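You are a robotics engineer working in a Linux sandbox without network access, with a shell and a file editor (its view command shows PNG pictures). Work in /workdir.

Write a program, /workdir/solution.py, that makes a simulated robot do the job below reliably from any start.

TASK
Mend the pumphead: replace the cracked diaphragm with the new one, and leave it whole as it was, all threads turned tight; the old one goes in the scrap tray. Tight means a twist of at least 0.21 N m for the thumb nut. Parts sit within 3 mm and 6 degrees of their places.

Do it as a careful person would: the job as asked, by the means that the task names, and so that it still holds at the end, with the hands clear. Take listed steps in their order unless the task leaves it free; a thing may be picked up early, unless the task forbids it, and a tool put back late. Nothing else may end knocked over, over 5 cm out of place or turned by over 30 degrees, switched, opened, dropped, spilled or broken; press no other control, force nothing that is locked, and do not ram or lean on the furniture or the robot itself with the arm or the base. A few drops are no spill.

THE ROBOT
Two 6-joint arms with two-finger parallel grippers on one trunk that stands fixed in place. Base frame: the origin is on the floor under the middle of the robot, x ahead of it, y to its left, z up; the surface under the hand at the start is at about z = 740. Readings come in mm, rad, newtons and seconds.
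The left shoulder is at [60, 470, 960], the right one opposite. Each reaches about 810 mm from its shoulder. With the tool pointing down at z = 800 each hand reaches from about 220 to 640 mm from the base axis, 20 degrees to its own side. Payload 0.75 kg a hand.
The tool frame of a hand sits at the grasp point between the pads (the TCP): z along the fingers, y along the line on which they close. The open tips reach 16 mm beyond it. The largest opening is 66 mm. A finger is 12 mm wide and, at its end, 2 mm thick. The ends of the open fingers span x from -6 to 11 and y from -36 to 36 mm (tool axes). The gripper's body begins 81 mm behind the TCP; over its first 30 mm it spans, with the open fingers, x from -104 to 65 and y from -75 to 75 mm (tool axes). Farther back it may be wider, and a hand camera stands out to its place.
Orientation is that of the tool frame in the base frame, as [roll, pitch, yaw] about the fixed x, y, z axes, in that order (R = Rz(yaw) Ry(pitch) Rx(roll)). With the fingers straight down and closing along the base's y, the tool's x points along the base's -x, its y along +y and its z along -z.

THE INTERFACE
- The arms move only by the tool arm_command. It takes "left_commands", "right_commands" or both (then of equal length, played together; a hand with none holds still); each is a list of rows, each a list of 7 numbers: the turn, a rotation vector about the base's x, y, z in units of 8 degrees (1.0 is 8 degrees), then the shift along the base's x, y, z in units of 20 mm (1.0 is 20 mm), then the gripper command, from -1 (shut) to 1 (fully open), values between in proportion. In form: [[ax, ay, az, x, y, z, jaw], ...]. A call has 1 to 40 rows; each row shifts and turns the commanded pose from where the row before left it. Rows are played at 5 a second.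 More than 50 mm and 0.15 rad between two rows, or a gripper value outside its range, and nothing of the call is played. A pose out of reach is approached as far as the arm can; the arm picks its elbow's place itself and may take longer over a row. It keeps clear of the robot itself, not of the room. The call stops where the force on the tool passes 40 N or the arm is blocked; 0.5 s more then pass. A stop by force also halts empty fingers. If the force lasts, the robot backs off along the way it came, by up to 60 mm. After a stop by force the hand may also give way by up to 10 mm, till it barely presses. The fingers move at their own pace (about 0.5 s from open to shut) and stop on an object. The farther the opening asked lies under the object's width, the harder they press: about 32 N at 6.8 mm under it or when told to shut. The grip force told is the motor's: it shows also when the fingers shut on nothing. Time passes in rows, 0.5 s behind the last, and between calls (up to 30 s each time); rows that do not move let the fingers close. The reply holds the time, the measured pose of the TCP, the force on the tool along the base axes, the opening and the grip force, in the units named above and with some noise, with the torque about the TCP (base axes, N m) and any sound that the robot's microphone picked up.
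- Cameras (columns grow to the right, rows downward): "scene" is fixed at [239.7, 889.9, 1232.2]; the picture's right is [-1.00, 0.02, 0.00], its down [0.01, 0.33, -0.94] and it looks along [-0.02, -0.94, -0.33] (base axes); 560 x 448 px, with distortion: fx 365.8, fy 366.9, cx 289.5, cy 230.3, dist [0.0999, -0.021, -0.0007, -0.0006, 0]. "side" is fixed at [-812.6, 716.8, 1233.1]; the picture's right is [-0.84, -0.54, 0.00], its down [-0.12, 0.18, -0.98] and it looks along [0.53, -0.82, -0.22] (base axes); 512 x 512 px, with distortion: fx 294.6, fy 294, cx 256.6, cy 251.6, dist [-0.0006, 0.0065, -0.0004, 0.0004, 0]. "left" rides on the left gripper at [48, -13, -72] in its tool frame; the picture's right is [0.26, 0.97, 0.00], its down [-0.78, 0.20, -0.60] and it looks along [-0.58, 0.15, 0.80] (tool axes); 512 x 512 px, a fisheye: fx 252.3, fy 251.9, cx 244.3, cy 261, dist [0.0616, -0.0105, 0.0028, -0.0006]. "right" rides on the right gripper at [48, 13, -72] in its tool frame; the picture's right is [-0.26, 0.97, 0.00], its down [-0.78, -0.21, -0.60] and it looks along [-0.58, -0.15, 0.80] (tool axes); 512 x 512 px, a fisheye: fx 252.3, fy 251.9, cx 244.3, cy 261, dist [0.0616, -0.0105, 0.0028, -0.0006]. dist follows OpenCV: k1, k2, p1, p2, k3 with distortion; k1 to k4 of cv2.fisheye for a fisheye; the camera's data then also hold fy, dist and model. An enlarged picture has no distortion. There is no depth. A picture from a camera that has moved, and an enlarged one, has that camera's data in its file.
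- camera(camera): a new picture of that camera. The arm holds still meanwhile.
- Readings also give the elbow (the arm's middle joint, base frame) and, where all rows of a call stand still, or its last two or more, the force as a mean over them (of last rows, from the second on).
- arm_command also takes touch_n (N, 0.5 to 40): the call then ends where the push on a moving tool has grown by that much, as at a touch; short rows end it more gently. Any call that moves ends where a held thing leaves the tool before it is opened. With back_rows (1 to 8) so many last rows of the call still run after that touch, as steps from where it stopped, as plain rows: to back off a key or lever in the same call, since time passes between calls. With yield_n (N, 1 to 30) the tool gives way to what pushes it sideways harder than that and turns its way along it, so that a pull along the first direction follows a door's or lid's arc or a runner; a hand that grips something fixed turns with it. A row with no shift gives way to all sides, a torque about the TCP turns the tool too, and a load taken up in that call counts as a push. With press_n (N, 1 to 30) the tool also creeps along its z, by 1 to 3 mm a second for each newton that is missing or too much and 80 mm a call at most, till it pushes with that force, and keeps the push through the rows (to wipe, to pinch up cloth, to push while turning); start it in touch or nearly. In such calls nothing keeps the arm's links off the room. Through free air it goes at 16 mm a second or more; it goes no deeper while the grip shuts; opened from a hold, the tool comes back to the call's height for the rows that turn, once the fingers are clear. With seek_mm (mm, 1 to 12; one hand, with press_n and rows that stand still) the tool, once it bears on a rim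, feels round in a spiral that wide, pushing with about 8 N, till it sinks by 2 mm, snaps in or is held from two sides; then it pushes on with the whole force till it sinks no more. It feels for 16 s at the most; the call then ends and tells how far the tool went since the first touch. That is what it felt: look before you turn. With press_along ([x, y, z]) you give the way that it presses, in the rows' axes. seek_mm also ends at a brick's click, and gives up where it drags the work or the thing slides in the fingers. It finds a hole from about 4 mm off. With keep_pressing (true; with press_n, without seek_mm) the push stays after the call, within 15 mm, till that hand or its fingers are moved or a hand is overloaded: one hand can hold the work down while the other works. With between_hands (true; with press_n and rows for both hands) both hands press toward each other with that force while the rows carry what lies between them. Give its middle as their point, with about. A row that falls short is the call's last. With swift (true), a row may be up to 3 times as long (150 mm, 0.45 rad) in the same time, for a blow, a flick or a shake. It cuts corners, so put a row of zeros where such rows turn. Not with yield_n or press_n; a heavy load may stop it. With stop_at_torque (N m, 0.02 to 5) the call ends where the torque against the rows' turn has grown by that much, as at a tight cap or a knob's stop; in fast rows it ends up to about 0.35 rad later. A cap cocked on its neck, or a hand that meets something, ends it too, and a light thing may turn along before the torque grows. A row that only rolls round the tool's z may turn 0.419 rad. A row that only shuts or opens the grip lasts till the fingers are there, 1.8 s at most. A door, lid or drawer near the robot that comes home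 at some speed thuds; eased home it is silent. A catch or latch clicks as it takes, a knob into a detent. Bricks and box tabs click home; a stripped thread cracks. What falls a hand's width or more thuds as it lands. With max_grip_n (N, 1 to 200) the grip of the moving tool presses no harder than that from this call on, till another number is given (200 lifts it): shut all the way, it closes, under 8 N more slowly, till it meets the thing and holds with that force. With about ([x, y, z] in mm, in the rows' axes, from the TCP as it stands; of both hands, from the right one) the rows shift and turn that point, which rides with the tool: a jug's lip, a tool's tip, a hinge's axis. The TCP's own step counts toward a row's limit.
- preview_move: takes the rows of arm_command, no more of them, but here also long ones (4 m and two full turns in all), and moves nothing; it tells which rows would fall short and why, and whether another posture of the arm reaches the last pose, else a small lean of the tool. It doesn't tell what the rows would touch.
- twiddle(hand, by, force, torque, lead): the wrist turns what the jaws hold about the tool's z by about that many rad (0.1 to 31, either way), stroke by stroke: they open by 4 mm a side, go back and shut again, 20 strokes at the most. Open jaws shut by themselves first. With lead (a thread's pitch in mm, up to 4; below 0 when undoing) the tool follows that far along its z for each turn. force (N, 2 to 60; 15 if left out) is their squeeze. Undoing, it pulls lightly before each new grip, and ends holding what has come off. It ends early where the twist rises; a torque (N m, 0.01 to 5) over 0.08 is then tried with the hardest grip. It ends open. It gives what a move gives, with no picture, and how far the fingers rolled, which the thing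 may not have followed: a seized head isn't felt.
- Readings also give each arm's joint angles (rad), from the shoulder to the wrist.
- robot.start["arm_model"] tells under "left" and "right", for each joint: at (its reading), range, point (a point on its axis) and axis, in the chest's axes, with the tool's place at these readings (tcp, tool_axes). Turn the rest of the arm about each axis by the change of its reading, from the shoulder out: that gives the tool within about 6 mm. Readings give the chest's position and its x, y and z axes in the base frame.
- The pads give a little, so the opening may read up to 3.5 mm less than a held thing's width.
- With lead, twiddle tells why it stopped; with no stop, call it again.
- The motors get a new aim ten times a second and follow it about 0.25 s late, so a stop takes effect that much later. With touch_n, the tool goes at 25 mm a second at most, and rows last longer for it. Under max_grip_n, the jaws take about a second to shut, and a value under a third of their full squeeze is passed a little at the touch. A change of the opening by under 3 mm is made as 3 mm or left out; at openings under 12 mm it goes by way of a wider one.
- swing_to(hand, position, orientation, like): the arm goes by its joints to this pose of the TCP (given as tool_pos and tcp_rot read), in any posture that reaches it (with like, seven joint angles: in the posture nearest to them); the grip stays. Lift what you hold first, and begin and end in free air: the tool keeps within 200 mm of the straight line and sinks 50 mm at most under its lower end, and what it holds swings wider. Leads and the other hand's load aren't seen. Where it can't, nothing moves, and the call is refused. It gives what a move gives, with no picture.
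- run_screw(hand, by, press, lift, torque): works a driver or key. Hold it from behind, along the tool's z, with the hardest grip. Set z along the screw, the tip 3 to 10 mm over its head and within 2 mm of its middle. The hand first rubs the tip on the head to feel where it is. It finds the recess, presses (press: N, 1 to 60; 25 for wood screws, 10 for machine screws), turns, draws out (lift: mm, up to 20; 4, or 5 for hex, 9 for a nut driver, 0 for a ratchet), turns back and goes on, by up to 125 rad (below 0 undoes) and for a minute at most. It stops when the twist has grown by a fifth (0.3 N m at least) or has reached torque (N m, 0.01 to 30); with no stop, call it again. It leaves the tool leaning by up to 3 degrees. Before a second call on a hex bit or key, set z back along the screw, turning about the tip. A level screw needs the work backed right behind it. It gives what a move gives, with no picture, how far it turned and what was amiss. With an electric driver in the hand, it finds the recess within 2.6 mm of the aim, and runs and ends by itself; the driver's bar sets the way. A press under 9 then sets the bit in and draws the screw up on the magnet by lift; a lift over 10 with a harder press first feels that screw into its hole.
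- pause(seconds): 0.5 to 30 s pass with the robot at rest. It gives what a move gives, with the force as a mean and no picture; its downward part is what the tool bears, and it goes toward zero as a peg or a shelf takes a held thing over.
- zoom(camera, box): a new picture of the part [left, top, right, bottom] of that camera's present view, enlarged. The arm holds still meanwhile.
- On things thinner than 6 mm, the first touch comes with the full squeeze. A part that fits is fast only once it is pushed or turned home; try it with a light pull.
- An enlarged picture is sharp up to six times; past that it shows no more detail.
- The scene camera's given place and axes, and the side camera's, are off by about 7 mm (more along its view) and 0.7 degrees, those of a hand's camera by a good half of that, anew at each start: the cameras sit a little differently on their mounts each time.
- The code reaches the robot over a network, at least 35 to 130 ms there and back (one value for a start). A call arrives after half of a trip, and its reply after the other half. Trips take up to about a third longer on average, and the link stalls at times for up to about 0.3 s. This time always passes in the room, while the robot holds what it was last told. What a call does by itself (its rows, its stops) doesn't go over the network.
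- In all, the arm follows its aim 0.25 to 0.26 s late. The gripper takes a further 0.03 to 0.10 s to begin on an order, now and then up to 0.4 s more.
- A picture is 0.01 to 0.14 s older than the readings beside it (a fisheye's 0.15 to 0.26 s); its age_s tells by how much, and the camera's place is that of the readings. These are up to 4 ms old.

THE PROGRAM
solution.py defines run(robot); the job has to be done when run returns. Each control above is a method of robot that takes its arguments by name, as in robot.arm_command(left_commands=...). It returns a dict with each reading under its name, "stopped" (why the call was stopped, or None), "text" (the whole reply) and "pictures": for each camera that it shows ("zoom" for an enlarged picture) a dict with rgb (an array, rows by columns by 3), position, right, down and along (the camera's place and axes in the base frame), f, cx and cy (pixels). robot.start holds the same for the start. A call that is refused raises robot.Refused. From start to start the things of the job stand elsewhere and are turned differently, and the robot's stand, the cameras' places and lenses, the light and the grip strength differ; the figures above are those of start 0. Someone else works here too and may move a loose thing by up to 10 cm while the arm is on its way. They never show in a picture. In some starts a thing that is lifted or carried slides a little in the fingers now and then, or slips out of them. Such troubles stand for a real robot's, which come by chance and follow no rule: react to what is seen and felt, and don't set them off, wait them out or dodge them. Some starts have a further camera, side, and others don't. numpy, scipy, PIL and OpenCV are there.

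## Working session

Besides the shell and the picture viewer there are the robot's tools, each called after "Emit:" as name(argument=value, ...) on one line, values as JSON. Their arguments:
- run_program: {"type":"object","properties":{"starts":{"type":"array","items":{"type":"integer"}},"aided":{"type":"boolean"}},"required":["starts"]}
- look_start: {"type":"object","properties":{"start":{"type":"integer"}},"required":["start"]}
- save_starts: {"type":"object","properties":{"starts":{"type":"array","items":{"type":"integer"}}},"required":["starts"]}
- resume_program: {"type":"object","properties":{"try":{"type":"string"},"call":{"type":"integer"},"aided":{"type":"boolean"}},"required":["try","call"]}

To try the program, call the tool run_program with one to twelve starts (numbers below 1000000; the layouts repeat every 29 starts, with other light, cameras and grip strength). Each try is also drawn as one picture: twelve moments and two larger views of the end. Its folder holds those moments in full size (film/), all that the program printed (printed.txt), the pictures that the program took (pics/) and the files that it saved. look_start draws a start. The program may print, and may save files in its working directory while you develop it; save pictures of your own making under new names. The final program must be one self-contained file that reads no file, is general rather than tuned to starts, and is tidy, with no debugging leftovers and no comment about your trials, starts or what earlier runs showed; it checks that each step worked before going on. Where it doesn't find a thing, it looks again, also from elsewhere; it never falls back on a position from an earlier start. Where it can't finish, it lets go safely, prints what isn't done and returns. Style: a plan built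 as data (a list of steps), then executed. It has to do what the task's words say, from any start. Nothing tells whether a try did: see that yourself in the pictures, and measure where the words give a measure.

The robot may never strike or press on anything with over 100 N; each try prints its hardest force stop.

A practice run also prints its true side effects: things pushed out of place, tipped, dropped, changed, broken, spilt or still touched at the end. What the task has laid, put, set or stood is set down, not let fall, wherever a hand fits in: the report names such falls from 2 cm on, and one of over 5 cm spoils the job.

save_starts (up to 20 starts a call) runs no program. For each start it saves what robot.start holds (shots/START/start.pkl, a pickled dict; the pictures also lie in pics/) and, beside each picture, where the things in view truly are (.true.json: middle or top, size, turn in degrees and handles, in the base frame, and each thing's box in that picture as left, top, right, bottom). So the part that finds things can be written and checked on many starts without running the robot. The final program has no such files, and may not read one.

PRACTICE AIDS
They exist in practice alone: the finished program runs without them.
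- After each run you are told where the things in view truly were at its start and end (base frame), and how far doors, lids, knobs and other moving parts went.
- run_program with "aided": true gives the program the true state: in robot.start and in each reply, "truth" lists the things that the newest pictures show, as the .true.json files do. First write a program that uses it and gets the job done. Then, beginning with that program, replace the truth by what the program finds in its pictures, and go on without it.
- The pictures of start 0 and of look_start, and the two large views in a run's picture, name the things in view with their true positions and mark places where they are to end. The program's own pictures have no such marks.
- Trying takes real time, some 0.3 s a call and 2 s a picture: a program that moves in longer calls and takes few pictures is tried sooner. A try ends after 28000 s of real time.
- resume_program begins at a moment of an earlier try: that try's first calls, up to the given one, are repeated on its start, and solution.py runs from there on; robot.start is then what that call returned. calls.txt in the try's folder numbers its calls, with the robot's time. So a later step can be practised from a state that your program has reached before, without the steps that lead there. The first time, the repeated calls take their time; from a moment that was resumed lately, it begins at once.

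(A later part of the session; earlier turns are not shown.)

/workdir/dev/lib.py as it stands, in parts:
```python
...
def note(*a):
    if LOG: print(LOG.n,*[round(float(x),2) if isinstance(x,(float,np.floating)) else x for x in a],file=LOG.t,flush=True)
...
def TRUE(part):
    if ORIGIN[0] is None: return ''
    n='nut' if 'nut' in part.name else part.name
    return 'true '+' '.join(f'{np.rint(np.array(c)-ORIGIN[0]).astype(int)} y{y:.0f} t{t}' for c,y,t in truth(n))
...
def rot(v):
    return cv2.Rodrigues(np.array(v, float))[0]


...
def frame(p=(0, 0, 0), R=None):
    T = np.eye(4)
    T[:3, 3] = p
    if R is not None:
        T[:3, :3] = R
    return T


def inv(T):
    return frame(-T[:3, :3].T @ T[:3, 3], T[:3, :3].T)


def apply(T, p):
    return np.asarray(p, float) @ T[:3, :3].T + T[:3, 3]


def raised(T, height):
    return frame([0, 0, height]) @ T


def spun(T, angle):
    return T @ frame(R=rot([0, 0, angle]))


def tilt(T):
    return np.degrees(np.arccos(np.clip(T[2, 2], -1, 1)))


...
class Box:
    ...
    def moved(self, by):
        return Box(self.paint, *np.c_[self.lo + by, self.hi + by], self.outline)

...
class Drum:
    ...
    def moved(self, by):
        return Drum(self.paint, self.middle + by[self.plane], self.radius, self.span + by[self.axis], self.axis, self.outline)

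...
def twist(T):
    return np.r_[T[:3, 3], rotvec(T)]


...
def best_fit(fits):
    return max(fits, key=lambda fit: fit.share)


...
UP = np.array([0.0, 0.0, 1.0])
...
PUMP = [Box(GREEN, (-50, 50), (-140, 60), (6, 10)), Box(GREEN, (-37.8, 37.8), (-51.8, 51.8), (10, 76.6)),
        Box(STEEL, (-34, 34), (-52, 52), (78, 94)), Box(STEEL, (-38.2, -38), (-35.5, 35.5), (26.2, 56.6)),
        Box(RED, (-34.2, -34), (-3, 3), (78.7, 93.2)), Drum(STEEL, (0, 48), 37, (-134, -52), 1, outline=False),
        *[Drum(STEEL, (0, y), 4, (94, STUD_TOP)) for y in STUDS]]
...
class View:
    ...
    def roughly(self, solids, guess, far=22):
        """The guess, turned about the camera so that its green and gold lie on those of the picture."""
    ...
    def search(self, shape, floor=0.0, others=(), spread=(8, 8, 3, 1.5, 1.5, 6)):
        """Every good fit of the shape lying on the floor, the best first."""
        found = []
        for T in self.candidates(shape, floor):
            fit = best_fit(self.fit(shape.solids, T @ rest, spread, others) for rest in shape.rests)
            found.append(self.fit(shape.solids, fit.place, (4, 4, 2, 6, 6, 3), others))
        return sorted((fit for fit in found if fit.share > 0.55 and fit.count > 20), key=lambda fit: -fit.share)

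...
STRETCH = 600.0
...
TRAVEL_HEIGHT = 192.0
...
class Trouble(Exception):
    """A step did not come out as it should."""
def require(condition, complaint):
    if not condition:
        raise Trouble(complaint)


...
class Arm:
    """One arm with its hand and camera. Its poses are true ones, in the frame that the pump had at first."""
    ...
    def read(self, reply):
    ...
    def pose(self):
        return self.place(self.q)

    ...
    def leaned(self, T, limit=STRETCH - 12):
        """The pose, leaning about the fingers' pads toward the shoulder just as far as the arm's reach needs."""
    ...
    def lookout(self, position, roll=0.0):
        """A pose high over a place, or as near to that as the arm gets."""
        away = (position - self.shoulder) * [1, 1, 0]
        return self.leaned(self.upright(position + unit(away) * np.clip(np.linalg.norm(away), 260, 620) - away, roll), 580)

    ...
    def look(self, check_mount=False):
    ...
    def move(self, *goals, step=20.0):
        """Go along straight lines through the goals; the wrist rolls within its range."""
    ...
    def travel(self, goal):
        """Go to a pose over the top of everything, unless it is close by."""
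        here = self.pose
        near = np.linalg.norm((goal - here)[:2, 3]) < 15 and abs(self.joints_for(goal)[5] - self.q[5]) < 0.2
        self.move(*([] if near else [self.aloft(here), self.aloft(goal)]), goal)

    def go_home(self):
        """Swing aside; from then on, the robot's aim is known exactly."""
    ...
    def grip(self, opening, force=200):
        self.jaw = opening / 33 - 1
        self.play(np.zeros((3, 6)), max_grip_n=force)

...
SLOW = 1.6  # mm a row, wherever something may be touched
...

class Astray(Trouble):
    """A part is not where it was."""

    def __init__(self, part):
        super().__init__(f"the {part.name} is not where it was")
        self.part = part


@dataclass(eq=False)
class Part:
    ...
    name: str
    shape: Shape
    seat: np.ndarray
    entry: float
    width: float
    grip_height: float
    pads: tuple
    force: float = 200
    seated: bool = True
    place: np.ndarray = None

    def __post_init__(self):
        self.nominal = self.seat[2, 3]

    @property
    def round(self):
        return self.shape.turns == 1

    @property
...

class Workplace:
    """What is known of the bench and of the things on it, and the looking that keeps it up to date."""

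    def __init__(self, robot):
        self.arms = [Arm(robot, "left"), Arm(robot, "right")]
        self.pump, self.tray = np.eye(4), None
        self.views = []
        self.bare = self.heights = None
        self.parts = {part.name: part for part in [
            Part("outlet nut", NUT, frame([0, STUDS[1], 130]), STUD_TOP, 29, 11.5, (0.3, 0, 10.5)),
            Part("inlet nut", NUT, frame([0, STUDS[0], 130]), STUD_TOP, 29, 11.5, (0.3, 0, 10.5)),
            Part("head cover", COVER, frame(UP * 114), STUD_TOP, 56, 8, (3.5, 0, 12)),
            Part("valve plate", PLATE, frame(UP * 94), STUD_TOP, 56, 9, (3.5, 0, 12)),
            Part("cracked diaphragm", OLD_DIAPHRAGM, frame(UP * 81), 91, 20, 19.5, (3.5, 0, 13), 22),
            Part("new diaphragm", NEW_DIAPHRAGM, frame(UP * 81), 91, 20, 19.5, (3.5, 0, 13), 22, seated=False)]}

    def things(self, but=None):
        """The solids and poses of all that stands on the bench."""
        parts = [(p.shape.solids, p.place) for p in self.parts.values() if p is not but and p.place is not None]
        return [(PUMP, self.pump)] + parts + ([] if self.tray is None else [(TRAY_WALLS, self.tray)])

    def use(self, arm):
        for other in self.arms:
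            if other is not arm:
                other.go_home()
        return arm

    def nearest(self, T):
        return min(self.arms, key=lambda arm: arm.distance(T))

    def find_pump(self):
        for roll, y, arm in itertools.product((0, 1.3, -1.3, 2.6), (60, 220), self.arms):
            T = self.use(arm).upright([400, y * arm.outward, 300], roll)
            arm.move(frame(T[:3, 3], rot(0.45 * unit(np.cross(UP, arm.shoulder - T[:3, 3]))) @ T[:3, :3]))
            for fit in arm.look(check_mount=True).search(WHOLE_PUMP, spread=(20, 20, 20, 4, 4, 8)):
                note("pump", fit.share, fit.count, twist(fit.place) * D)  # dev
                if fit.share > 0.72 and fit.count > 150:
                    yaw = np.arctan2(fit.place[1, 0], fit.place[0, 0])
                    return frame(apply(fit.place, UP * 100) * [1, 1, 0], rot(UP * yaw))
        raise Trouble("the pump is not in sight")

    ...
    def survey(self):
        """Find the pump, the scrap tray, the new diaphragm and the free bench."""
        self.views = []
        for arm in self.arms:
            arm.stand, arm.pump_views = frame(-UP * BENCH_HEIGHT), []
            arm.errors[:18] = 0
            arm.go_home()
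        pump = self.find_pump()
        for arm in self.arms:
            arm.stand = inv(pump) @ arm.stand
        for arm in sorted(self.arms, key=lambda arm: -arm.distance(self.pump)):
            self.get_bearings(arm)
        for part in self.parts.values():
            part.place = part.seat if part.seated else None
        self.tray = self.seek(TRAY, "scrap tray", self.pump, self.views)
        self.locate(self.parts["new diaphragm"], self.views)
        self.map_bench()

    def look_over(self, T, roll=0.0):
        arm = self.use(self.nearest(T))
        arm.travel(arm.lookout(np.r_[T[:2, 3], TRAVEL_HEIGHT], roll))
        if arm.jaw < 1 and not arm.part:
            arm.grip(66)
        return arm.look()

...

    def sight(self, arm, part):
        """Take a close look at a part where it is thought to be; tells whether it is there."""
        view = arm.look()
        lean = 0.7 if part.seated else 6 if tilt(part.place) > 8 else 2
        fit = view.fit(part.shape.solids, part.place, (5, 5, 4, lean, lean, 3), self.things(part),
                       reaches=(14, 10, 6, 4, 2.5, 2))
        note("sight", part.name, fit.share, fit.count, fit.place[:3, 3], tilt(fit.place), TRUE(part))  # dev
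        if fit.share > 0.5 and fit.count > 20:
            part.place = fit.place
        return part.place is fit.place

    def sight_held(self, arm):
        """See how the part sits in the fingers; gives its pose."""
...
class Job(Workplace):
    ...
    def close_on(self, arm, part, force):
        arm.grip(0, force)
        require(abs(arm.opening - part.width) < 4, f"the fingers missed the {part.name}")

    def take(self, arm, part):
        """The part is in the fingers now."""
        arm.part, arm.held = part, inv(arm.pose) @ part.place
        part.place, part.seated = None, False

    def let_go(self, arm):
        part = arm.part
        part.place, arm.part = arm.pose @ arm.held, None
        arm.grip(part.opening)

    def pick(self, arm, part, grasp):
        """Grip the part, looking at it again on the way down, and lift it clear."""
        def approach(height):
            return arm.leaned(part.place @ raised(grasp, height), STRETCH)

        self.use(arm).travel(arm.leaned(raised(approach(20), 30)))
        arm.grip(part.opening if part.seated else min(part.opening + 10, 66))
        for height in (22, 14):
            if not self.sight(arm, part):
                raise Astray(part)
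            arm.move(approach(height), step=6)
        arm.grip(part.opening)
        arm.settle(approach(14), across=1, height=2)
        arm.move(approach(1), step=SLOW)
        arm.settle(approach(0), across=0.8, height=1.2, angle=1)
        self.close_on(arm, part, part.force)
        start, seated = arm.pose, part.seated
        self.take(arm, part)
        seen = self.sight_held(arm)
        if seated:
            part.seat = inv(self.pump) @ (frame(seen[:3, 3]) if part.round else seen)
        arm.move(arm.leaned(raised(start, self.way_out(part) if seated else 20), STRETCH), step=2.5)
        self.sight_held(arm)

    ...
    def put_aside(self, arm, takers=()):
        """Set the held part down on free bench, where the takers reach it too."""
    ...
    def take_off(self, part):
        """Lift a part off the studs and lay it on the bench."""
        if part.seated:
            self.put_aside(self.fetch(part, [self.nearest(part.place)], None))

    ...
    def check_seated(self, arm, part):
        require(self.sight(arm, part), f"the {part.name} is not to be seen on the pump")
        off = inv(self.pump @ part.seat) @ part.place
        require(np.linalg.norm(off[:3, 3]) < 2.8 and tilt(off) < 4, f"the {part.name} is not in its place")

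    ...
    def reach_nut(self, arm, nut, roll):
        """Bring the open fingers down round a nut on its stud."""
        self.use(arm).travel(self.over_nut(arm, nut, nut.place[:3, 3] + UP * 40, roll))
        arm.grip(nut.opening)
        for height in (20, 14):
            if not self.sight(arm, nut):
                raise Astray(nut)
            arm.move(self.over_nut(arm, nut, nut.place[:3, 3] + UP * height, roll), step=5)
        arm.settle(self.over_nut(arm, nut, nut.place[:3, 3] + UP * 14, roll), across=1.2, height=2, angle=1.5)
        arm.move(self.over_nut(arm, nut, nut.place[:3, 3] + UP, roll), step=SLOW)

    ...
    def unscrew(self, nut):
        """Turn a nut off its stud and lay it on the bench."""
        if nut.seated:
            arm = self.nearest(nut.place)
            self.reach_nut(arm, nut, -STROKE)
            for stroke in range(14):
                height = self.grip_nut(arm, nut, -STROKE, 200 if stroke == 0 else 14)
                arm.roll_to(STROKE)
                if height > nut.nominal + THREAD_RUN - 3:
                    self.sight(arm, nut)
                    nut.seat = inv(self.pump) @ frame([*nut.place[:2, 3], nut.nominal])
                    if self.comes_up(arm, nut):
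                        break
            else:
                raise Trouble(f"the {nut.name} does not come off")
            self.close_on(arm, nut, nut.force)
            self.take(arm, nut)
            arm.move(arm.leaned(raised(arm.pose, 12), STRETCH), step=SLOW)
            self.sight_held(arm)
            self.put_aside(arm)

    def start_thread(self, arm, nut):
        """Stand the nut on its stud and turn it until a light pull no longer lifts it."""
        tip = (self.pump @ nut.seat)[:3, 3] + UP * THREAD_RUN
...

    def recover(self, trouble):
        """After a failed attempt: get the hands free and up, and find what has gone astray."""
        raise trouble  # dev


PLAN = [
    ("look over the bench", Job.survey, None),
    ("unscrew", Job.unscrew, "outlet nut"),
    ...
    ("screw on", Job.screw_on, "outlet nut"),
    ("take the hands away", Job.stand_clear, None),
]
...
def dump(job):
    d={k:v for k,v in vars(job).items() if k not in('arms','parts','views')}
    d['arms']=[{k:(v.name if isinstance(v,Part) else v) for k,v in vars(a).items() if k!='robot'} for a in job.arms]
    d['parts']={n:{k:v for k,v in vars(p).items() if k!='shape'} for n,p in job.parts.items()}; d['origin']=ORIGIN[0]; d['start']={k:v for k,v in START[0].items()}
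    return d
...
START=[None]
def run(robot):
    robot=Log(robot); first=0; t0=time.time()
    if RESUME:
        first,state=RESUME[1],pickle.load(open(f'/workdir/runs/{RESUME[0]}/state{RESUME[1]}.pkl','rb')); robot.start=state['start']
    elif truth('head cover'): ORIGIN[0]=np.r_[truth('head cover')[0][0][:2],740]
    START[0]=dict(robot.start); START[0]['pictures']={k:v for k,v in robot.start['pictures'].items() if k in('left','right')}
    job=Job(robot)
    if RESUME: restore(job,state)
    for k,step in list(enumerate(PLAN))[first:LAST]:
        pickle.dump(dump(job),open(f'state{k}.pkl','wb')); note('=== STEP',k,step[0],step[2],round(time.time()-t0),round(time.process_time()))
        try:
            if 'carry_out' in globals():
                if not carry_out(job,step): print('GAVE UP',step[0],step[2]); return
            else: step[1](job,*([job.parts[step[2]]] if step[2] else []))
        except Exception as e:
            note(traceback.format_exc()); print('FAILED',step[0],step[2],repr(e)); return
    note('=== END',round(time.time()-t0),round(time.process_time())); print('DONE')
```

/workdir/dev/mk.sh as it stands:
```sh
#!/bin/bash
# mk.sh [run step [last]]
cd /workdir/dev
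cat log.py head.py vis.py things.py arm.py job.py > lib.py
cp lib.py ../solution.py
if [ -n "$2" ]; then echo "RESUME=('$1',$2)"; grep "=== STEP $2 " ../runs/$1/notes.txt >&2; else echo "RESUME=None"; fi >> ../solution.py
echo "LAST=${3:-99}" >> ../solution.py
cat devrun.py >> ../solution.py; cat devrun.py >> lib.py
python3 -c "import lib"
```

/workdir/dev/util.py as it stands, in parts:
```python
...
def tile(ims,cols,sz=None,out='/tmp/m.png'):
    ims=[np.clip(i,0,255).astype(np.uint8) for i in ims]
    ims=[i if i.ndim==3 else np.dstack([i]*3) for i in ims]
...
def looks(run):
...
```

```bash
cd /workdir/dev && python3 - <<'E'
s=open('job.py').read()
def rep(a,b,n=1):
    global s
    assert s.count(a)>=1,a
    if n: assert s.count(a)==n,(a,s.count(a))
    s=s.replace(a,b)
rep('''class Astray(Trouble):
    """A part is not where it was."""

    def __init__(self, part):
        super().__init__(f"the {part.name} is not where it was")
        self.part = part


''','')
rep('''    seated: bool = True
''','''    seated: bool = True
    astray: bool = False
''')
rep('''            if not self.sight(arm, part):
                raise Astray(part)
''','''            self.sight(arm, part)
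''')
rep('''            if not self.sight(arm, nut):
                raise Astray(nut)
''','''            self.sight(arm, nut)
''')
rep('''        if not self.sight(arm, nut):
            raise Astray(nut)
''','''        self.sight(arm, nut)
''')
rep('''        if not self.sight(arm, part):
            self.locate(part)
''','''        self.sight(arm, part)
''')
rep('''        require(self.sight(arm, part), f"the {part.name} is not to be seen on the pump")
''','''        self.sight(arm, part)
''')
rep('''where it is thought to be; tells whether it is there."""''','''where it is thought to be."""''')
rep('''        if fit.share > 0.5 and fit.count > 20:
            part.place = fit.place
        return part.place is fit.place
''','''        part.astray = fit.share < 0.5 or fit.count < 20
        require(not part.astray, f"the {part.name} is not where it was")
        part.place = fit.place
''')
a=s.index('    def look_over'); b=s.index('    def sight(self')
s=s[:a]+'''    def look_over(self, T, roll=0.0, height=TRAVEL_HEIGHT):
        arm = self.use(self.nearest(T))
        arm.travel(arm.lookout(np.r_[T[:2, 3], height], roll))
        if arm.jaw < 1 and not arm.part:
            arm.grip(66)
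        return arm.look()

    def check_pump(self):
        """Look whether the pump has been shifted, and follow it if so."""
        seated = [part for part in self.parts.values() if part.seated]
        solids = PUMP + [solid.moved(part.seat[:3, 3]) for part in seated for solid in part.shape.solids]
        for roll in (0, 1.3, -1.3, 2.6):
            view = self.look_over(self.pump, roll, 260)
            guesses = [self.pump] + [view.roughly(solids, spun(self.pump, a)) for a in np.linspace(-0.5, 0.5, 7)]
            fit = best_fit(view.fit(solids, T, (20, 20, 10, 3, 3, 6), reaches=(14, 10, 8, 6, 4, 2.5, 2)) for T in guesses)
            note("check pump", fit.share, fit.count, twist(fit.place) * D)  # dev
            if fit.share > 0.62 and fit.count > 100:
                shift = standing(fit.place) @ inv(self.pump)
                if np.abs(twist(shift) * [1, 1, 1, 60, 60, 60]).max() > 2:
                    self.pump = shift @ self.pump
                    for part in seated:
                        part.place = shift @ part.place
                return
        raise Trouble("the pump is not in sight")

    def seek(self, shape, name, near, views=(), floors=(0,), but=None):
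        """Find a thing in these views, else from more and more places; a look from right above must confirm it."""
        def lookouts():
            yield from views
            for radius, count in ((0, 2), (130, 4), (270, 6)):
                for k in range(count):
                    angle = 2 * np.pi * k / count
                    yield self.look_over(frame(near[:3, 3] + rot(UP * angle) @ [0, radius, 0]), 2.2 * (k % 2))

        others = self.things(but)
        ruled_out = [T[:3, 3] for solids, T in others if solids is shape.solids]
        for view in lookouts():
            for floor in floors:
                for fit in view.search(shape, floor, others):
                    note("seen", name, fit.share, fit.count, fit.place[:3, 3], tilt(fit.place))  # dev
                    if fit.share > 0.68 and all(np.linalg.norm(fit.place[:3, 3] - p) > 15 for p in ruled_out):
                        for again in self.look_over(fit.place).search(shape, floor, others):
                            note("again", name, again.share, again.count, again.place[:3, 3], tilt(again.place))  # dev
                            if again.share > 0.62 and np.linalg.norm((again.place - fit.place)[:3, 3]) < 20:
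                                return again.place
                        ruled_out.append(fit.place[:3, 3])
        raise Trouble(f"the {name} is not in sight")

    def locate(self, part):
        """Find a part that has gone astray: at its seat, if it was last near that, else anywhere."""
        last, seat, place = part.place, self.pump @ part.seat, None
        if np.linalg.norm((last - seat)[:2, 3]) < 60:
            view = self.look_over(seat)
            fit = best_fit(view.fit(part.shape.solids, raised(seat, height), (6, 6, 6, 6, 6, 6), self.things(part))
                           for height in np.linspace(0, part.entry - part.nominal, 5))
            note("at seat?", part.name, fit.share, fit.count, fit.place[:3, 3], tilt(fit.place), TRUE(part))  # dev
            place = fit.place if fit.share > 0.62 and fit.count > 20 else None
        if place is None:
            place = self.seek(part.shape, part.name, last, floors=(0, part.nominal), but=part)
        part.place = place if place[:3, 0] @ last[:3, 0] > 0 else spun(place, np.pi)
        part.seated, part.astray = np.linalg.norm((place - seat)[:2, 3]) < 3.5 and tilt(place) < 8, False

'''+s[b:]
rep('''        self.locate(self.parts["new diaphragm"], self.views)
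''','''        new = self.parts["new diaphragm"]
        new.place = self.seek(new.shape, new.name, self.pump, self.views)
''')
rep('''                    yaw = np.arctan2(fit.place[1, 0], fit.place[0, 0])
                    return frame(apply(fit.place, UP * 100) * [1, 1, 0], rot(UP * yaw))
''','''                    return standing(fit.place)
''')
rep('''class Workplace:''','''def standing(pump):
    """The pump's pose, set level on the bench with its head where it was seen."""
    return frame(apply(pump, UP * 100) * [1, 1, 0], rot(UP * np.arctan2(pump[1, 0], pump[0, 0])))


class Workplace:''')
rep('''        """Lift a part off the studs and lay it on the bench."""
        if part.seated:
''','''        """Lift a part off the pump and lay it on the bench."""
        if part.place[2, 3] > 50:
''')
rep('''            self.close_on(arm, nut, nut.force)
            self.take(arm, nut)
            arm.move(arm.leaned(raised(arm.pose, 12), STRETCH), step=SLOW)
            self.sight_held(arm)
            self.put_aside(arm)
''','''            self.take(arm, nut)
            arm.grip(0, nut.force)
            arm.move(arm.leaned(raised(arm.pose, 30), STRETCH), step=2.5)
            self.sight_held(arm)
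            self.put_aside(arm)
        self.take_off(nut)
''')
rep('''    def recover(self, trouble):
        """After a failed attempt: get the hands free and up, and find what has gone astray."""
        raise trouble  # dev
''','''    def free_hands(self):
        """Lift the hands out of the work, lay down what they still hold and take them away."""
        for arm in sorted(self.arms, key=lambda arm: arm.at_home):
            if arm.part and arm.opening < arm.part.width - 6:
                arm.part.astray = True
                self.let_go(arm)
            elif not arm.part and arm.jaw < -0.9:
                arm.grip(min(arm.opening + 12, 66))
            arm.move(arm.leaned(raised(arm.pose, np.clip(TRAVEL_HEIGHT - arm.pose[2, 3], 0, 60)), STRETCH), step=2.5)
            arm.go_home()
            if arm.part:
                self.put_aside(arm)
                arm.go_home()

    def recover(self):
        """After a failed attempt: free the hands, and find what has been shifted or has gone astray."""
        self.free_hands()
        if self.bare is not None:
            self.check_pump()
            for part in self.parts.values():
                if part.astray:
                    self.locate(part)
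''')
s+='''ATTEMPTS = 6


def carry_out(job, step):
    """Do one step of the plan, setting things straight and trying again after any trouble; tells whether it is done."""
    verb, action, name = step
    for attempt in range(ATTEMPTS):
        try:
            if attempt:
                job.recover()
            action(job, *([job.parts[name]] if name in job.parts else []))
            return True
        except job.troubles as trouble:
            note(traceback.format_exc(-4))  # dev
            print(f"Trouble while trying to {verb} the {name}: {trouble}.")
    return False
'''
rep('''("look over the bench", Job.survey, None)''','''("look over", Job.survey, "bench")''')
rep('''("take the hands away", Job.stand_clear, None)''','''("take away", Job.stand_clear, "hands")''')
rep('''        self.arms = [Arm(''','''        self.troubles = (Trouble, robot.Refused)
        self.arms = [Arm(''')
open('job.py','w').write(s)
s=open('devrun.py').read()
s=s.replace("not in('arms','parts','views')","not in('arms','parts','views','troubles')")
s=s.replace("def run(robot):","ATTEMPTS=int('${TRIES}')\ndef run(robot):")
open('devrun.py','w').write(s)
s=open('mk.sh').read()
s=s.replace("cat devrun.py >> ../solution.py; cat devrun.py >> lib.py","""sed "s/\\${TRIES}/${TRIES:-2}/" devrun.py | tee -a ../solution.py >> lib.py""")
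open('mk.sh','w').write(s)
E
./mk.sh 015_start17 2; grep -n ATTEMPTS ../solution.py; sed -n '157,160p' ../runs/015_start17/calls.txt; wc -l ../runs/015_start17/calls.txt
```

```text
1441:ATTEMPTS = 6
1447:    for attempt in range(ATTEMPTS):
1478:ATTEMPTS=int('2')
157 268.7 s pause
158 268.8 s camera
159 272.0 s arm_command
160 273.7 s swing_to
245 ../runs/015_start17/calls.txt101 === STEP 2 unscrew inlet nut 163 3
```

Emit:
resume_program(try="015_start17", call=158, aided=true)

```text
start 17: the program ran to its end; ended at 925 s after 449 calls; force stops 1, the hardest at 45 N; side effects: none; picture: runs/016_start17/film.png
truly, at the start (base frame, mm): new diaphragm middle [274.0, -43.0, 752.0], turned 38.0 degrees; valve plate middle [382.0, -30.0, 844.0], turned -90.0 degrees; head cover middle [382.0, -30.0, 862.0], turned -90.0 degrees; thumb nut middle [382.0, 9.0, 878.0], turned -90.0 degrees; thumb nut middle [382.0, -69.0, 878.0], turned -90.0 degrees; scrap tray top [392.0, -265.0, 744.0], turned 90.0 degrees; spare pump middle [382.0, -70.0, 810.0], turned -90.0 degrees; spares block middle [382.0, 140.0, 748.0], turned -90.0 degrees; blue plug middle [403.0, 300.0, 746.0], turned 90.0 degrees; blue lead middle [308.0, 323.0, 743.0]; blue plug middle [403.0, 346.0, 746.0], turned 90.0 degrees; scrap tray middle [392.0, -265.0, 752.0], turned -90.0 degrees; leaflet middle [721.0, -23.0, 873.0], turned -76.0 degrees; blue plug middle [403.0, 395.0, 746.0], turned 90.0 degrees
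truly, at the end (base frame, mm): new diaphragm middle [378.0, -31.0, 833.0], turned 103.0 degrees; valve plate middle [532.0, -298.0, 750.0], turned -90.0 degrees; head cover middle [513.0, -148.0, 748.0], turned -90.0 degrees; thumb nut middle [282.0, 57.0, 748.0], turned 81.0 degrees; thumb nut middle [514.0, -187.0, 764.0], turned -13.0 degrees; scrap tray top [392.0, -265.0, 744.0], turned 90.0 degrees; spare pump middle [379.0, -71.0, 810.0], turned -89.0 degrees; spares block middle [382.0, 140.0, 748.0], turned -90.0 degrees; scrap tray middle [392.0, -265.0, 752.0], turned -90.0 degrees; blue lead middle [308.0, 418.0, 743.0]; blue plug middle [403.0, 395.0, 746.0], turned 90.0 degrees; blue plug middle [403.0, 441.0, 746.0], turned 90.0 degrees; blue plug middle [403.0, 346.0, 746.0], turned 90.0 degrees; blue lead middle [308.0, 323.0, 743.0]; blue plug middle [403.0, 488.0, 746.0], turned 90.0 degrees; blue plug middle [403.0, 300.0, 746.0], turned 90.0 degrees
truly, parts that move: brown mailer left inner wall turns from 90 (shut) to 0 (open) degrees: 0 at the start, 0 to 0 on the way, 0 at the end; brown mailer left wall top turns from 90 (shut) to 0 (open) degrees: 0 at the start, 0 to 0 on the way, 0 at the end; brown mailer left outer wall turns from 90 (shut) to 0 (open) degrees: -0 at the start, -0 to -0 on the way, -0 at the end; brown mailer left front ear turns from 90 (shut) to 0 (open) degrees: -0 at the start, -0 to -0 on the way, -0 at the end
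Trouble while trying to unscrew the inlet nut: the right arm fell short.
Trouble while trying to put in the new diaphragm: the new diaphragm jams.
Trouble while trying to put in the new diaphragm: the new diaphragm is not in its place.
GAVE UP put in new diaphragm
```

```bash
cd /workdir/dev && cat > nt.sh <<'E'
#!/bin/bash
# nt.sh run [from [to]]
grep -v '^ *[~^]*$' /workdir/runs/$1/notes.txt | grep -v '^    [a-z]' | grep -v Traceback | sed 's/  */ /g; s/\[ /[/g; s/File "solution.py", //' | awk -v a=${2:-0} -v b=${3:-99999} '{ if ($1 ~ /^[0-9]+$/) n=$1; if (n>=a && n<=b) print }' | cut -c1-${W:-190}
E
chmod +x nt.sh; ./nt.sh 016_start17 55
```

```text
55 sight inlet nut 0.86 75 [-0.44 39.45 132.56] 0.43 true [0 39 142] y151 t0 [0 -39 146] y-13 t0
62 sight inlet nut 0.8 70 [-0.17 39.18 133.86] 0.48 true [0 39 143] y111 t0 [0 -39 146] y-13 t0
70 sight inlet nut 0.84 72 [0.46 39.12 135.53] 0.48 true [0 39 144] y62 t0 [0 -39 146] y-13 t0
79 sight inlet nut 0.89 56 [0.04 39.04 136.31] 0.65 true [0 39 145] y23 t0 [0 -39 146] y-13 t0
81 sight inlet nut 0.91 58 [-0.07 39.2 136.11] 0.86 true [0 39 145] y23 t0 [0 -39 146] y-13 t0
85 sight inlet nut 0.77 49 [0.46 38.81 137.39] 0.98 true [0 39 145] y28 t0 [0 -39 146] y-13 t0
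85 pull 3.49 1.29 [1.7, -3.4, -2.2]
90 sight inlet nut 0.92 78 [0.11 39.41 136.18] 0.89 true [0 39 145] y29 t0 [0 -39 146] y-13 t0
95 sight inlet nut 0.78 52 [0.26 38.57 137.2 ] 0.86 true [0 39 146] y-10 t0 [0 -39 146] y-13 t0
97 sight inlet nut 0.82 56 [0.32 38.55 137.29] 0.91 true [0 39 146] y-10 t0 [0 -39 146] y-13 t0
100 sight inlet nut 0.83 57 [0.52 38.41 142.03] 0.92 true [0 39 151] y-10 t0 [0 -39 146] y-13 t0
100 pull 4.79 4.74 [-4.3, 6.1, -1.6]
104 held inlet nut 0.8 55 slid [-0.09 0.28 -0.38 -0.81 0.06 0. ] at [-0.21 39.33 173.54] 0.74 true [0 39 182] y-9 t0 [0 -39 146] y-13 t0
104 spot inlet nut 1.78 1 [-100. 90. 0. 0. 0. 90.01]
108 held inlet nut 0.81 55 slid [-0.16 -0.28 0.15 -1.01 0.12 -0. ] at [-98.71 90.72 47.94] 0.97 true [-99 90 57] y81 t1 [0 -39 146] y-13 t0
112 held inlet nut 0.85 56 slid [0.13 -0.2 0.2 -0.5 -0.04 -0. ] at [-99.9 91.61 16.04] 0.51 true [-100 91 25] y81 t2 [0 -39 146] y-13 t0
115 held inlet nut 0.83 54 slid [0.12 -0.41 0.41 -0.06 0.03 -0. ] at [-99.48 90.23 5.04] 0.39 true [-101 89 14] y81 t2 [0 -39 146] y-13 t0
116 down -1.5 [-98.6 88.13 0.23] [-0.1, -0.4, 1.3]
117 down -4 [-98.88 88.03 -0.18] [0.9, -4.2, 5.0]
121 sight inlet nut 0.91 83 [-100.4 87.32 -1.96] 0.68 true [-100 87 8] y81 t0 [0 -39 146] y-13 t0
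121 === STEP 3 lift off head cover 177 5
121 choose head cover 1.17 ('right', np.float64(0.0), np.float64(0.6030199941490956))
127 sight head cover 0.85 144 [0.29 -0.72 113.94] 0.08 true [0 0 122] y-90 t0
130 sight head cover 0.83 136 [0.09 -0.55 113.94] 0.2 true [0 0 122] y-90 t0
138 held head cover 0.7 85 slid [-0.19 -0.02 0.17 0.03 -0.13 -0.01] at [-0.08 -0.6 114.21] 0.14 true [0 0 122] y-90 t0
141 held head cover 0.83 119 slid [-0.02 -0.02 0.06 0.03 -0.07 -0.06] at [-0.75 -1.2 143.05] 0.23 true [-1 0 151] y-90 t0
141 spot head cover 0.92 1 [130. -120. 0. 0. 0. 0.]
144 held head cover 0.84 122 slid [-0.02 -0.03 0.01 0.04 0.11 0.04] at [126.88 -120.42 47.31] 0.58 true [127 -120 55] y-90 t1
148 held head cover 0.8 116 slid [-0. 0.16 0.03 -0.12 -0.13 -0.04] at [127.99 -120.44 10.52] 0.61 true [128 -120 18] y-90 t1
151 held head cover 0.77 111 slid [0.01 0.16 0.02 0.38 -0.18 -0.02] at [128. -120.16 0.73] 0.3 true [128 -120 8] y-90 t0
153 down -1.5 [129.54 -120.98 0.16] [2.1, 0.8, 1.3]
154 down -4 [131.6 -118.93 0.41] [-4.6, -3.0, 1.0]
158 sight head cover 0.78 131 [131.89 -118.96 -0.22] 0.39 true [131 -118 8] y-90 t0
158 === STEP 4 lift off valve plate 228 6
158 choose valve plate 1.25 ('right', np.float64(0.0), np.float64(0.6030075702306238))
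162 sight valve plate 0.74 123 [-0.01 -0.36 93.99] 0.23 true [0 0 104] y-90 t0
165 sight valve plate 0.68 111 [0.25 -0.66 94.02] 0.36 true [0 0 104] y-90 t0
176 held valve plate 0.65 95 slid [-0.3 0.33 0.23 0.12 -0.34 0.09] at [-0.04 -0.34 94.25] 0.46 true [0 0 104] y-90 t0
179 held valve plate 0.79 119 slid [0.03 -0.01 0. -0.03 0.03 -0.03] at [-0.48 -0.79 145.43] 0.12 true [-1 0 155] y-90 t0
179 spot valve plate 1.2 1 [150. -270. 0. 0. 0. 0.]
182 held valve plate 0.73 109 slid [0. 0.04 0.06 0.1 -0.05 -0.02] at [146.98 -269.86 45.72] 0.24 true [147 -269 55] y-90 t1
186 held valve plate 0.81 121 slid [-0.03 -0.03 0.02 -0.06 0.18 -0.03] at [149.34 -270.33 15.85] 0.32 true [149 -270 25] y-90 t1
189 held valve plate 0.89 132 slid [0.02 -0.02 -0.04 -0.04 -0.08 -0. ] at [145.79 -271.1 1.46] 0.49 true [145 -270 11] y-90 t1
191 down -1.5 [150.43 -268.62 0.53] [-3.9, -1.3, -1.5]
195 sight valve plate 0.99 169 [150.31 -268.57 0.32] 0.35 true [150 -268 10] y-90 t0
195 === STEP 5 scrap cracked diaphragm 273 7
198 seen scrap tray 0.91 161 [9.84 -235.32 -0.81] 0.75
201 again scrap tray 0.9 159 [9.55 -235.55 -0.67] 0.83
201 choose cracked diaphragm 0.4 ('right', np.float64(0.0), np.float64(0.3427117241970755))
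205 sight cracked diaphragm 0.56 69 [-0.38 -1.53 83.64] 0.13 true [0 0 93] y-90 t0
208 sight cracked diaphragm 0.59 66 [-0.43 -1.72 84.87] 0.4 true [0 0 93] y-90 t0
215 held cracked diaphragm 0.68 51 slid [-0.46 -0.57 -0.77 2.1 -0.09 0. ] at [-0.89 -2.29 84.19] 2.49 true [0 0 94] y-90 t0
218 held cracked diaphragm 0.74 64 slid [0.77 0.94 -2.67 -1.96 0. 0. ] at [0.41 -0.79 101.28] 0.74 true [0 0 113] y-90 t0
224 held cracked diaphragm 0.65 53 slid [0.18 1.01 1.66 5.51 -1.55 -0.01] at [9.32 -235.12 54.57] 5.56 true [9 -235 65] y-135 t1
228 held cracked diaphragm 0.71 60 slid [0.22 0.09 -0.15 0.11 -0.41 0. ] at [7.77 -236.34 18.81] 0.41 true [8 -236 29] y-135 t7
231 held cracked diaphragm 0.66 56 slid [0.39 -0.92 -2.51 -3.97 -1.01 0. ] at [10.15 -236.06 5.63] 3.78 true [10 -235 19] y-135 t6
233 down -1.5 [12.07 -233.12 3.66] [3.7, 2.3, 1.5]
234 down -4 [12.07 -233.07 3.66] [-0.4, -1.9, 4.8]
238 sight cracked diaphragm 0.82 100 [11.08 -232.58 4.42] 0.97 true [11 -232 17] y-135 t0
238 === STEP 6 put in new diaphragm 322 10
238 choose new diaphragm 0.17 ('right', np.float64(6.502146373618258e-06), np.float64(-0.08846499234078752))
242 sight new diaphragm 0.92 112 [-108.01 -13.58 1.07] 0.81 true [-108 -13 12] y38 t0
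245 sight new diaphragm 0.87 103 [-108.11 -13.9 1.08] 0.55 true [-108 -13 12] y38 t0
259 held new diaphragm 0.76 67 slid [-0.63 0.22 -0.09 -0.49 0.28 -0. ] at [-108.74 -13.68 1.09] 0.09 true [-109 -13 13] y38 t0
262 held new diaphragm 0.66 58 slid [0.02 0.04 -0.05 -0.49 -0.12 0. ] at [-108.42 -12.62 21.27] 0.42 true [-109 -12 33] y38 t0
265 held new diaphragm 0.36 30 slid [0.47 -0.88 -0.58 -4.44 0.19 -0.02] at [-1.69 -5.94 163.04] 4.19 true [-2 -4 175] y38 t1
269 held new diaphragm 0.58 52 slid [-0.11 0.1 -0. 0.16 0.72 0.01] at [-1.64 -4. 99.7 ] 0.75 true [-1 -3 111] y38 t0
278 peck new diaphragm (np.float64(0.0), np.float64(0.0)) before [-1.08 -1.92 11.91] after [0.8 -0.31 -2.86] [-1.9, -4.0, 1.4]
280 held new diaphragm 0.57 51 slid [0.17 1.21 6.32 11.62 -7.88 0.01] at [-0.19 -1.74 97.65] 14.41 true [-1 -3 103] y41 t8
283 held new diaphragm 0.45 39 slid [-0.71 -3.1 -5.39 -12.36 5.7 0.27] at [-3.89 -8.51 95.61] 13.33 true [-3 -6 107] y40 t22
292 peck new diaphragm (np.float64(-0.0), np.float64(0.0)) before [-1.64 -1.56 6.01] after [-0.78 -0.95 -4. ] [3.8, 5.4, 7.1]
294 held new diaphragm 0.46 37 slid [-3.23 -4.11 0.92 -13.12 10.43 0.11] at [-4.84 -7.22 91.08] 16.52 true [-3 -4 103] y45 t18
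297 held new diaphragm 0.42 34 slid [-0.42 -0.31 0.07 -0.73 0.82 -0. ] at [-0.89 -4.18 95.98] 1.24 true [-1 -4 108] y45 t2
306 peck new diaphragm (np.float64(1.0), np.float64(0.0)) before [0.14 -0.76 10.56] after [2.22 0.37 -3.41] [-1.3, -0.9, 2.0]
308 held new diaphragm 0.47 38 slid [-0.16 -0.41 0.28 -0.63 0.12 0. ] at [0.89 -2.66 91.04] 0.26 true [1 -2 103] y45 t1
309 home [3.94 2.97 6.83] [0.9, 1.8, 8.6]
311 held new diaphragm 0.42 34 slid [-0.04 -0.21 0.26 -0.34 -0. 0. ] at [3.01 0.47 91.27] 1.12 true [3 1 103] y45 t1
312 home [4.01 3.02 6.83] [-0.4, 0.4, 8.1]
314 held new diaphragm 0.46 37 slid [2.49 0.82 -4.65 -4.02 -1.94 0. ] at [5.69 1.65 86.42] 4.09 true [3 1 103] y45 t1
315 home [4.77 1.23 2.06] [3.0, 2.9, 4.7]
317 held new diaphragm 0.62 50 slid [-2.12 -2.09 4.78 1.98 1.55 -0. ] at [1.6 -3.29 90.98] 2.54 true [1 -3 103] y45 t3
318 home [6.31 3.29 6.97] [0.7, 0.9, 8.5]
320 held new diaphragm 0.53 42 slid [-0.23 -0.02 -0.02 -0.33 0.48 0. ] at [5.09 0.98 91.13] 0.75 true [4 1 103] y45 t1
321 home [6.29 3.82 6.86] [-0.3, -0.9, 6.2]
323 held new diaphragm 0.55 42 slid [-0. -0.04 1.83 1.84 -1.92 -0. ] at [5.28 1.45 92.87] 4.4 true [4 2 103] y45 t1
324 home [5.74 3.73 8.95] [4.3, 4.9, 9.3]
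326 held new diaphragm 0.56 48 slid [-2.16 -2.16 -3.53 -8.44 8.34 -0.09] at [2.67 -0.71 89.49] 9.74 true [4 2 103] y45 t2
327 home [3.49 0.59 4.81] [-2.6, -2.2, 3.3]
329 held new diaphragm 0.55 47 slid [2.2 6.62 -2.98 5.04 1.57 0. ] at [4.91 5.15 86.19] 6.13 true [2 -1 103] y45 t9
 line 1451, in carry_out
 line 1269, in put_in
<run_path>.Trouble: the new diaphragm jams
332 spot new diaphragm 2.25 1 [-110. -190. 0. 0. 0. 30.]
335 held new diaphragm 0.49 41 slid [2.43 -1.78 3.8 1.15 -9.8 0. ] at [-107.63 -191.25 53.28] 9.54 true [-111 -196 67] y76 t7
339 held new diaphragm 0.37 31 slid [-2.29 -2.9 2.85 0.01 0.9 0.01] at [-110.59 -194.68 18.02] 1.44 true [-111 -194 30] y75 t4
342 held new diaphragm 0.42 32 slid [-2.62 -2.57 4. 1.99 0.25 0.01] at [-110.83 -193.05 7.23] 1.99 true [-111 -193 18] y75 t3
343 down -1.5 [-109.02 -188.6 -2.58] [1.3, 0.3, -1.6]
344 down -4 [-108.27 -187.42 -2.64] [-2.7, -1.2, 1.5]
345 down -6.5 [-106.91 -185.64 -2.32] [-2.0, -1.5, 9.6]
349 sight new diaphragm 0.74 87 [-108.35 -189.79 0.52] 0.14 true [-109 -190 12] y75 t0
357 check pump 0.84 135 [-4.18 -1.25 0.85 0.11 0.81 1.46]
357 choose new diaphragm 0.21 ('right', np.float64(1.9205163268014068e-05), np.float64(-0.10383011915550543))
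361 sight new diaphragm 0.87 109 [-108.99 -190.25 1.61] 0.53 true [-109 -190 12] y75 t0
364 sight new diaphragm 0.9 107 [-109.18 -190.49 0.77] 0.33 true [-109 -190 12] y75 t0
377 held new diaphragm 0.62 55 slid [1.86 -0.51 -0.95 0.09 -3.2 0. ] at [-107.21 -189.8 -0.17] 3.51 true [-108 -190 13] y75 t0
380 held new diaphragm 0.62 55 slid [-1.07 0.16 1.55 0.38 5.74 -0.04] at [-105. -187.61 23.77] 1.8 true [-105 -187 34] y81 t1
383 held new diaphragm 0.42 38 slid [4.1 -0.61 1.98 -0.71 -17.77 -0.39] at [0.43 -2.31 164.09] 17.97 true [-2 -4 172] y98 t3
387 held new diaphragm 0.66 61 slid [3.38 0.3 2.07 1.68 -15.99 -0.04] at [-0.3 -0.78 102.98] 16.4 true [-2 -3 111] y98 t3
396 peck new diaphragm (np.float64(0.0), np.float64(0.0)) before [-0.13 0.17 9.23] after [2.37 4.11 6.8 ] [0.1, -2.0, 6.8]
398 held new diaphragm 0.55 46 slid [-3.83 -0.96 -0.31 -3.92 14.26 0.37] at [-5.51 -6.28 93.57] 14.4 true [-2 -1 105] y104 t22
401 held new diaphragm 0.52 47 slid [-2.9 -1.24 -1.42 -2.63 11.25 0.33] at [-4.88 -7.28 97.71] 11.33 true [-4 -4 111] y102 t8
410 peck new diaphragm (np.float64(-0.0), np.float64(0.0)) before [0.34 0.22 12.96] after [1.38 -1.31 -4.54] [-0.8, 0.0, -0.4]
412 held new diaphragm 0.58 52 slid [0.09 0.37 1.72 1.28 -2.68 -0. ] at [-2.62 -4.83 91.46] 3.02 true [-3 -5 103] y102 t3
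415 held new diaphragm 0.55 49 slid [-0.01 -0.05 0.01 -0.1 0.02 -0. ] at [-1.87 -5.25 95.93] 0.48 true [-2 -4 108] y102 t1
417 peck new diaphragm (np.float64(1.0), np.float64(0.0)) before [0.64 -0.3 13.15] after [1.93 0.78 -3.11] [-0.4, 1.2, -0.5]
419 held new diaphragm 0.65 57 slid [-0.46 -0.09 0.18 -0.38 1.29 -0. ] at [-2.02 -3.46 91.36] 1.25 true [-2 -2 103] y103 t2
422 held new diaphragm 0.53 47 slid [0.18 0.27 -0.42 0.67 0.09 -0. ] at [-3.25 -3.24 100.37] 0.86 true [-3 -3 113] y103 t1
426 peck new diaphragm (np.float64(0.5000000000000001), np.float64(0.8660254037844386)) before [0.27 1.24 12.67] after [1.52 1.01 -3.22] [-0.4, -0.8, -0.2]
428 held new diaphragm 0.55 48 slid [-0.4 -0.41 0.67 -1.02 0.21 -0.01] at [-2.06 -3.3 91.63] 1.12 true [-2 -2 103] y103 t1
431 held new diaphragm 0.44 39 slid [0.31 0.34 -0.53 0.73 0.01 0. ] at [-2.48 -2.26 101.86] 0.86 true [-3 -2 114] y103 t1
440 peck new diaphragm (np.float64(-0.4999999999999998), np.float64(0.8660254037844387)) before [-0.05 0.52 13.36] after [-0.3 1.65 -7.92] [4.0, 6.3, -4.1]
442 held new diaphragm 0.6 53 slid [-0.05 0.14 -0.05 0.29 0.25 0. ] at [-4.03 -2.02 86.31] 0.37 true [-4 -1 98] y103 t1
443 home [0.32 2.25 -2.57] [1.4, 1.7, 0.1]
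445 held new diaphragm 0.77 51 slid [-0.28 0.22 0.02 0.38 0.41 -0. ] at [-3.98 -2.04 81.73] 0.52 true [-4 -1 93] y103 t0
449 sight new diaphragm 0.82 83 [-4.21 -2.03 81.78] 0.61 true [-4 -1 93] y103 t0
 line 1451, in carry_out
 line 1273, in put_in
 line 1278, in check_seated
 line 551, in require
<run_path>.Trouble: the new diaphragm is not in its place
```

```bash
cd /workdir/dev && ./nt.sh 016_start17 0 20; cat > sh.py <<'E'
import sys
from util import *
L,K=looks(sys.argv[1]); ns=[int(x) for x in sys.argv[3:]]
box={'c':(140,150,400,410),'f':(0,0,512,512),'m':(80,80,440,440)}[sys.argv[2]]
ims=[]
for k in K:
    if k[0] in ns:
        im=k[-1]['rgb'][box[1]:box[3],box[0]:box[2]].copy(); cv2.putText(im,str(k[0]),(3,14),0,.45,(255,255,0),1); ims.append(im)
tile(ims,min(3,len(ims)),500)
E
python3 sh.py 016_start17 c 205 215 218 262 265 269 280 297 445
```

```text
0 === STEP 2 unscrew inlet nut 0 1
1 >> arm_command {} None ['right hand out of reach, approached as far as the arm can: row 9 (row 9: joint 5 at its end (1 is at the shoulder); short by 4.0 mm and 0.0 rad)']
 line 765, in move
 line 749, in follow
 line 738, in send
 line 726, in play
<run_path>.Trouble: the right arm fell short
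9 check pump 0.79 380 [-0.31 0.02 -0.76 0.12 0.12 0.12]
15 sight inlet nut 0.89 77 [0.07 39.3 129.11] 0.0 true [0 39 138] y-90 t0 [0 -39 146] y-13 t0
18 sight inlet nut 0.79 69 [-0.17 39.15 129.4 ] 0.1 true [0 39 138] y-90 t0 [0 -39 146] y-13 t0
```

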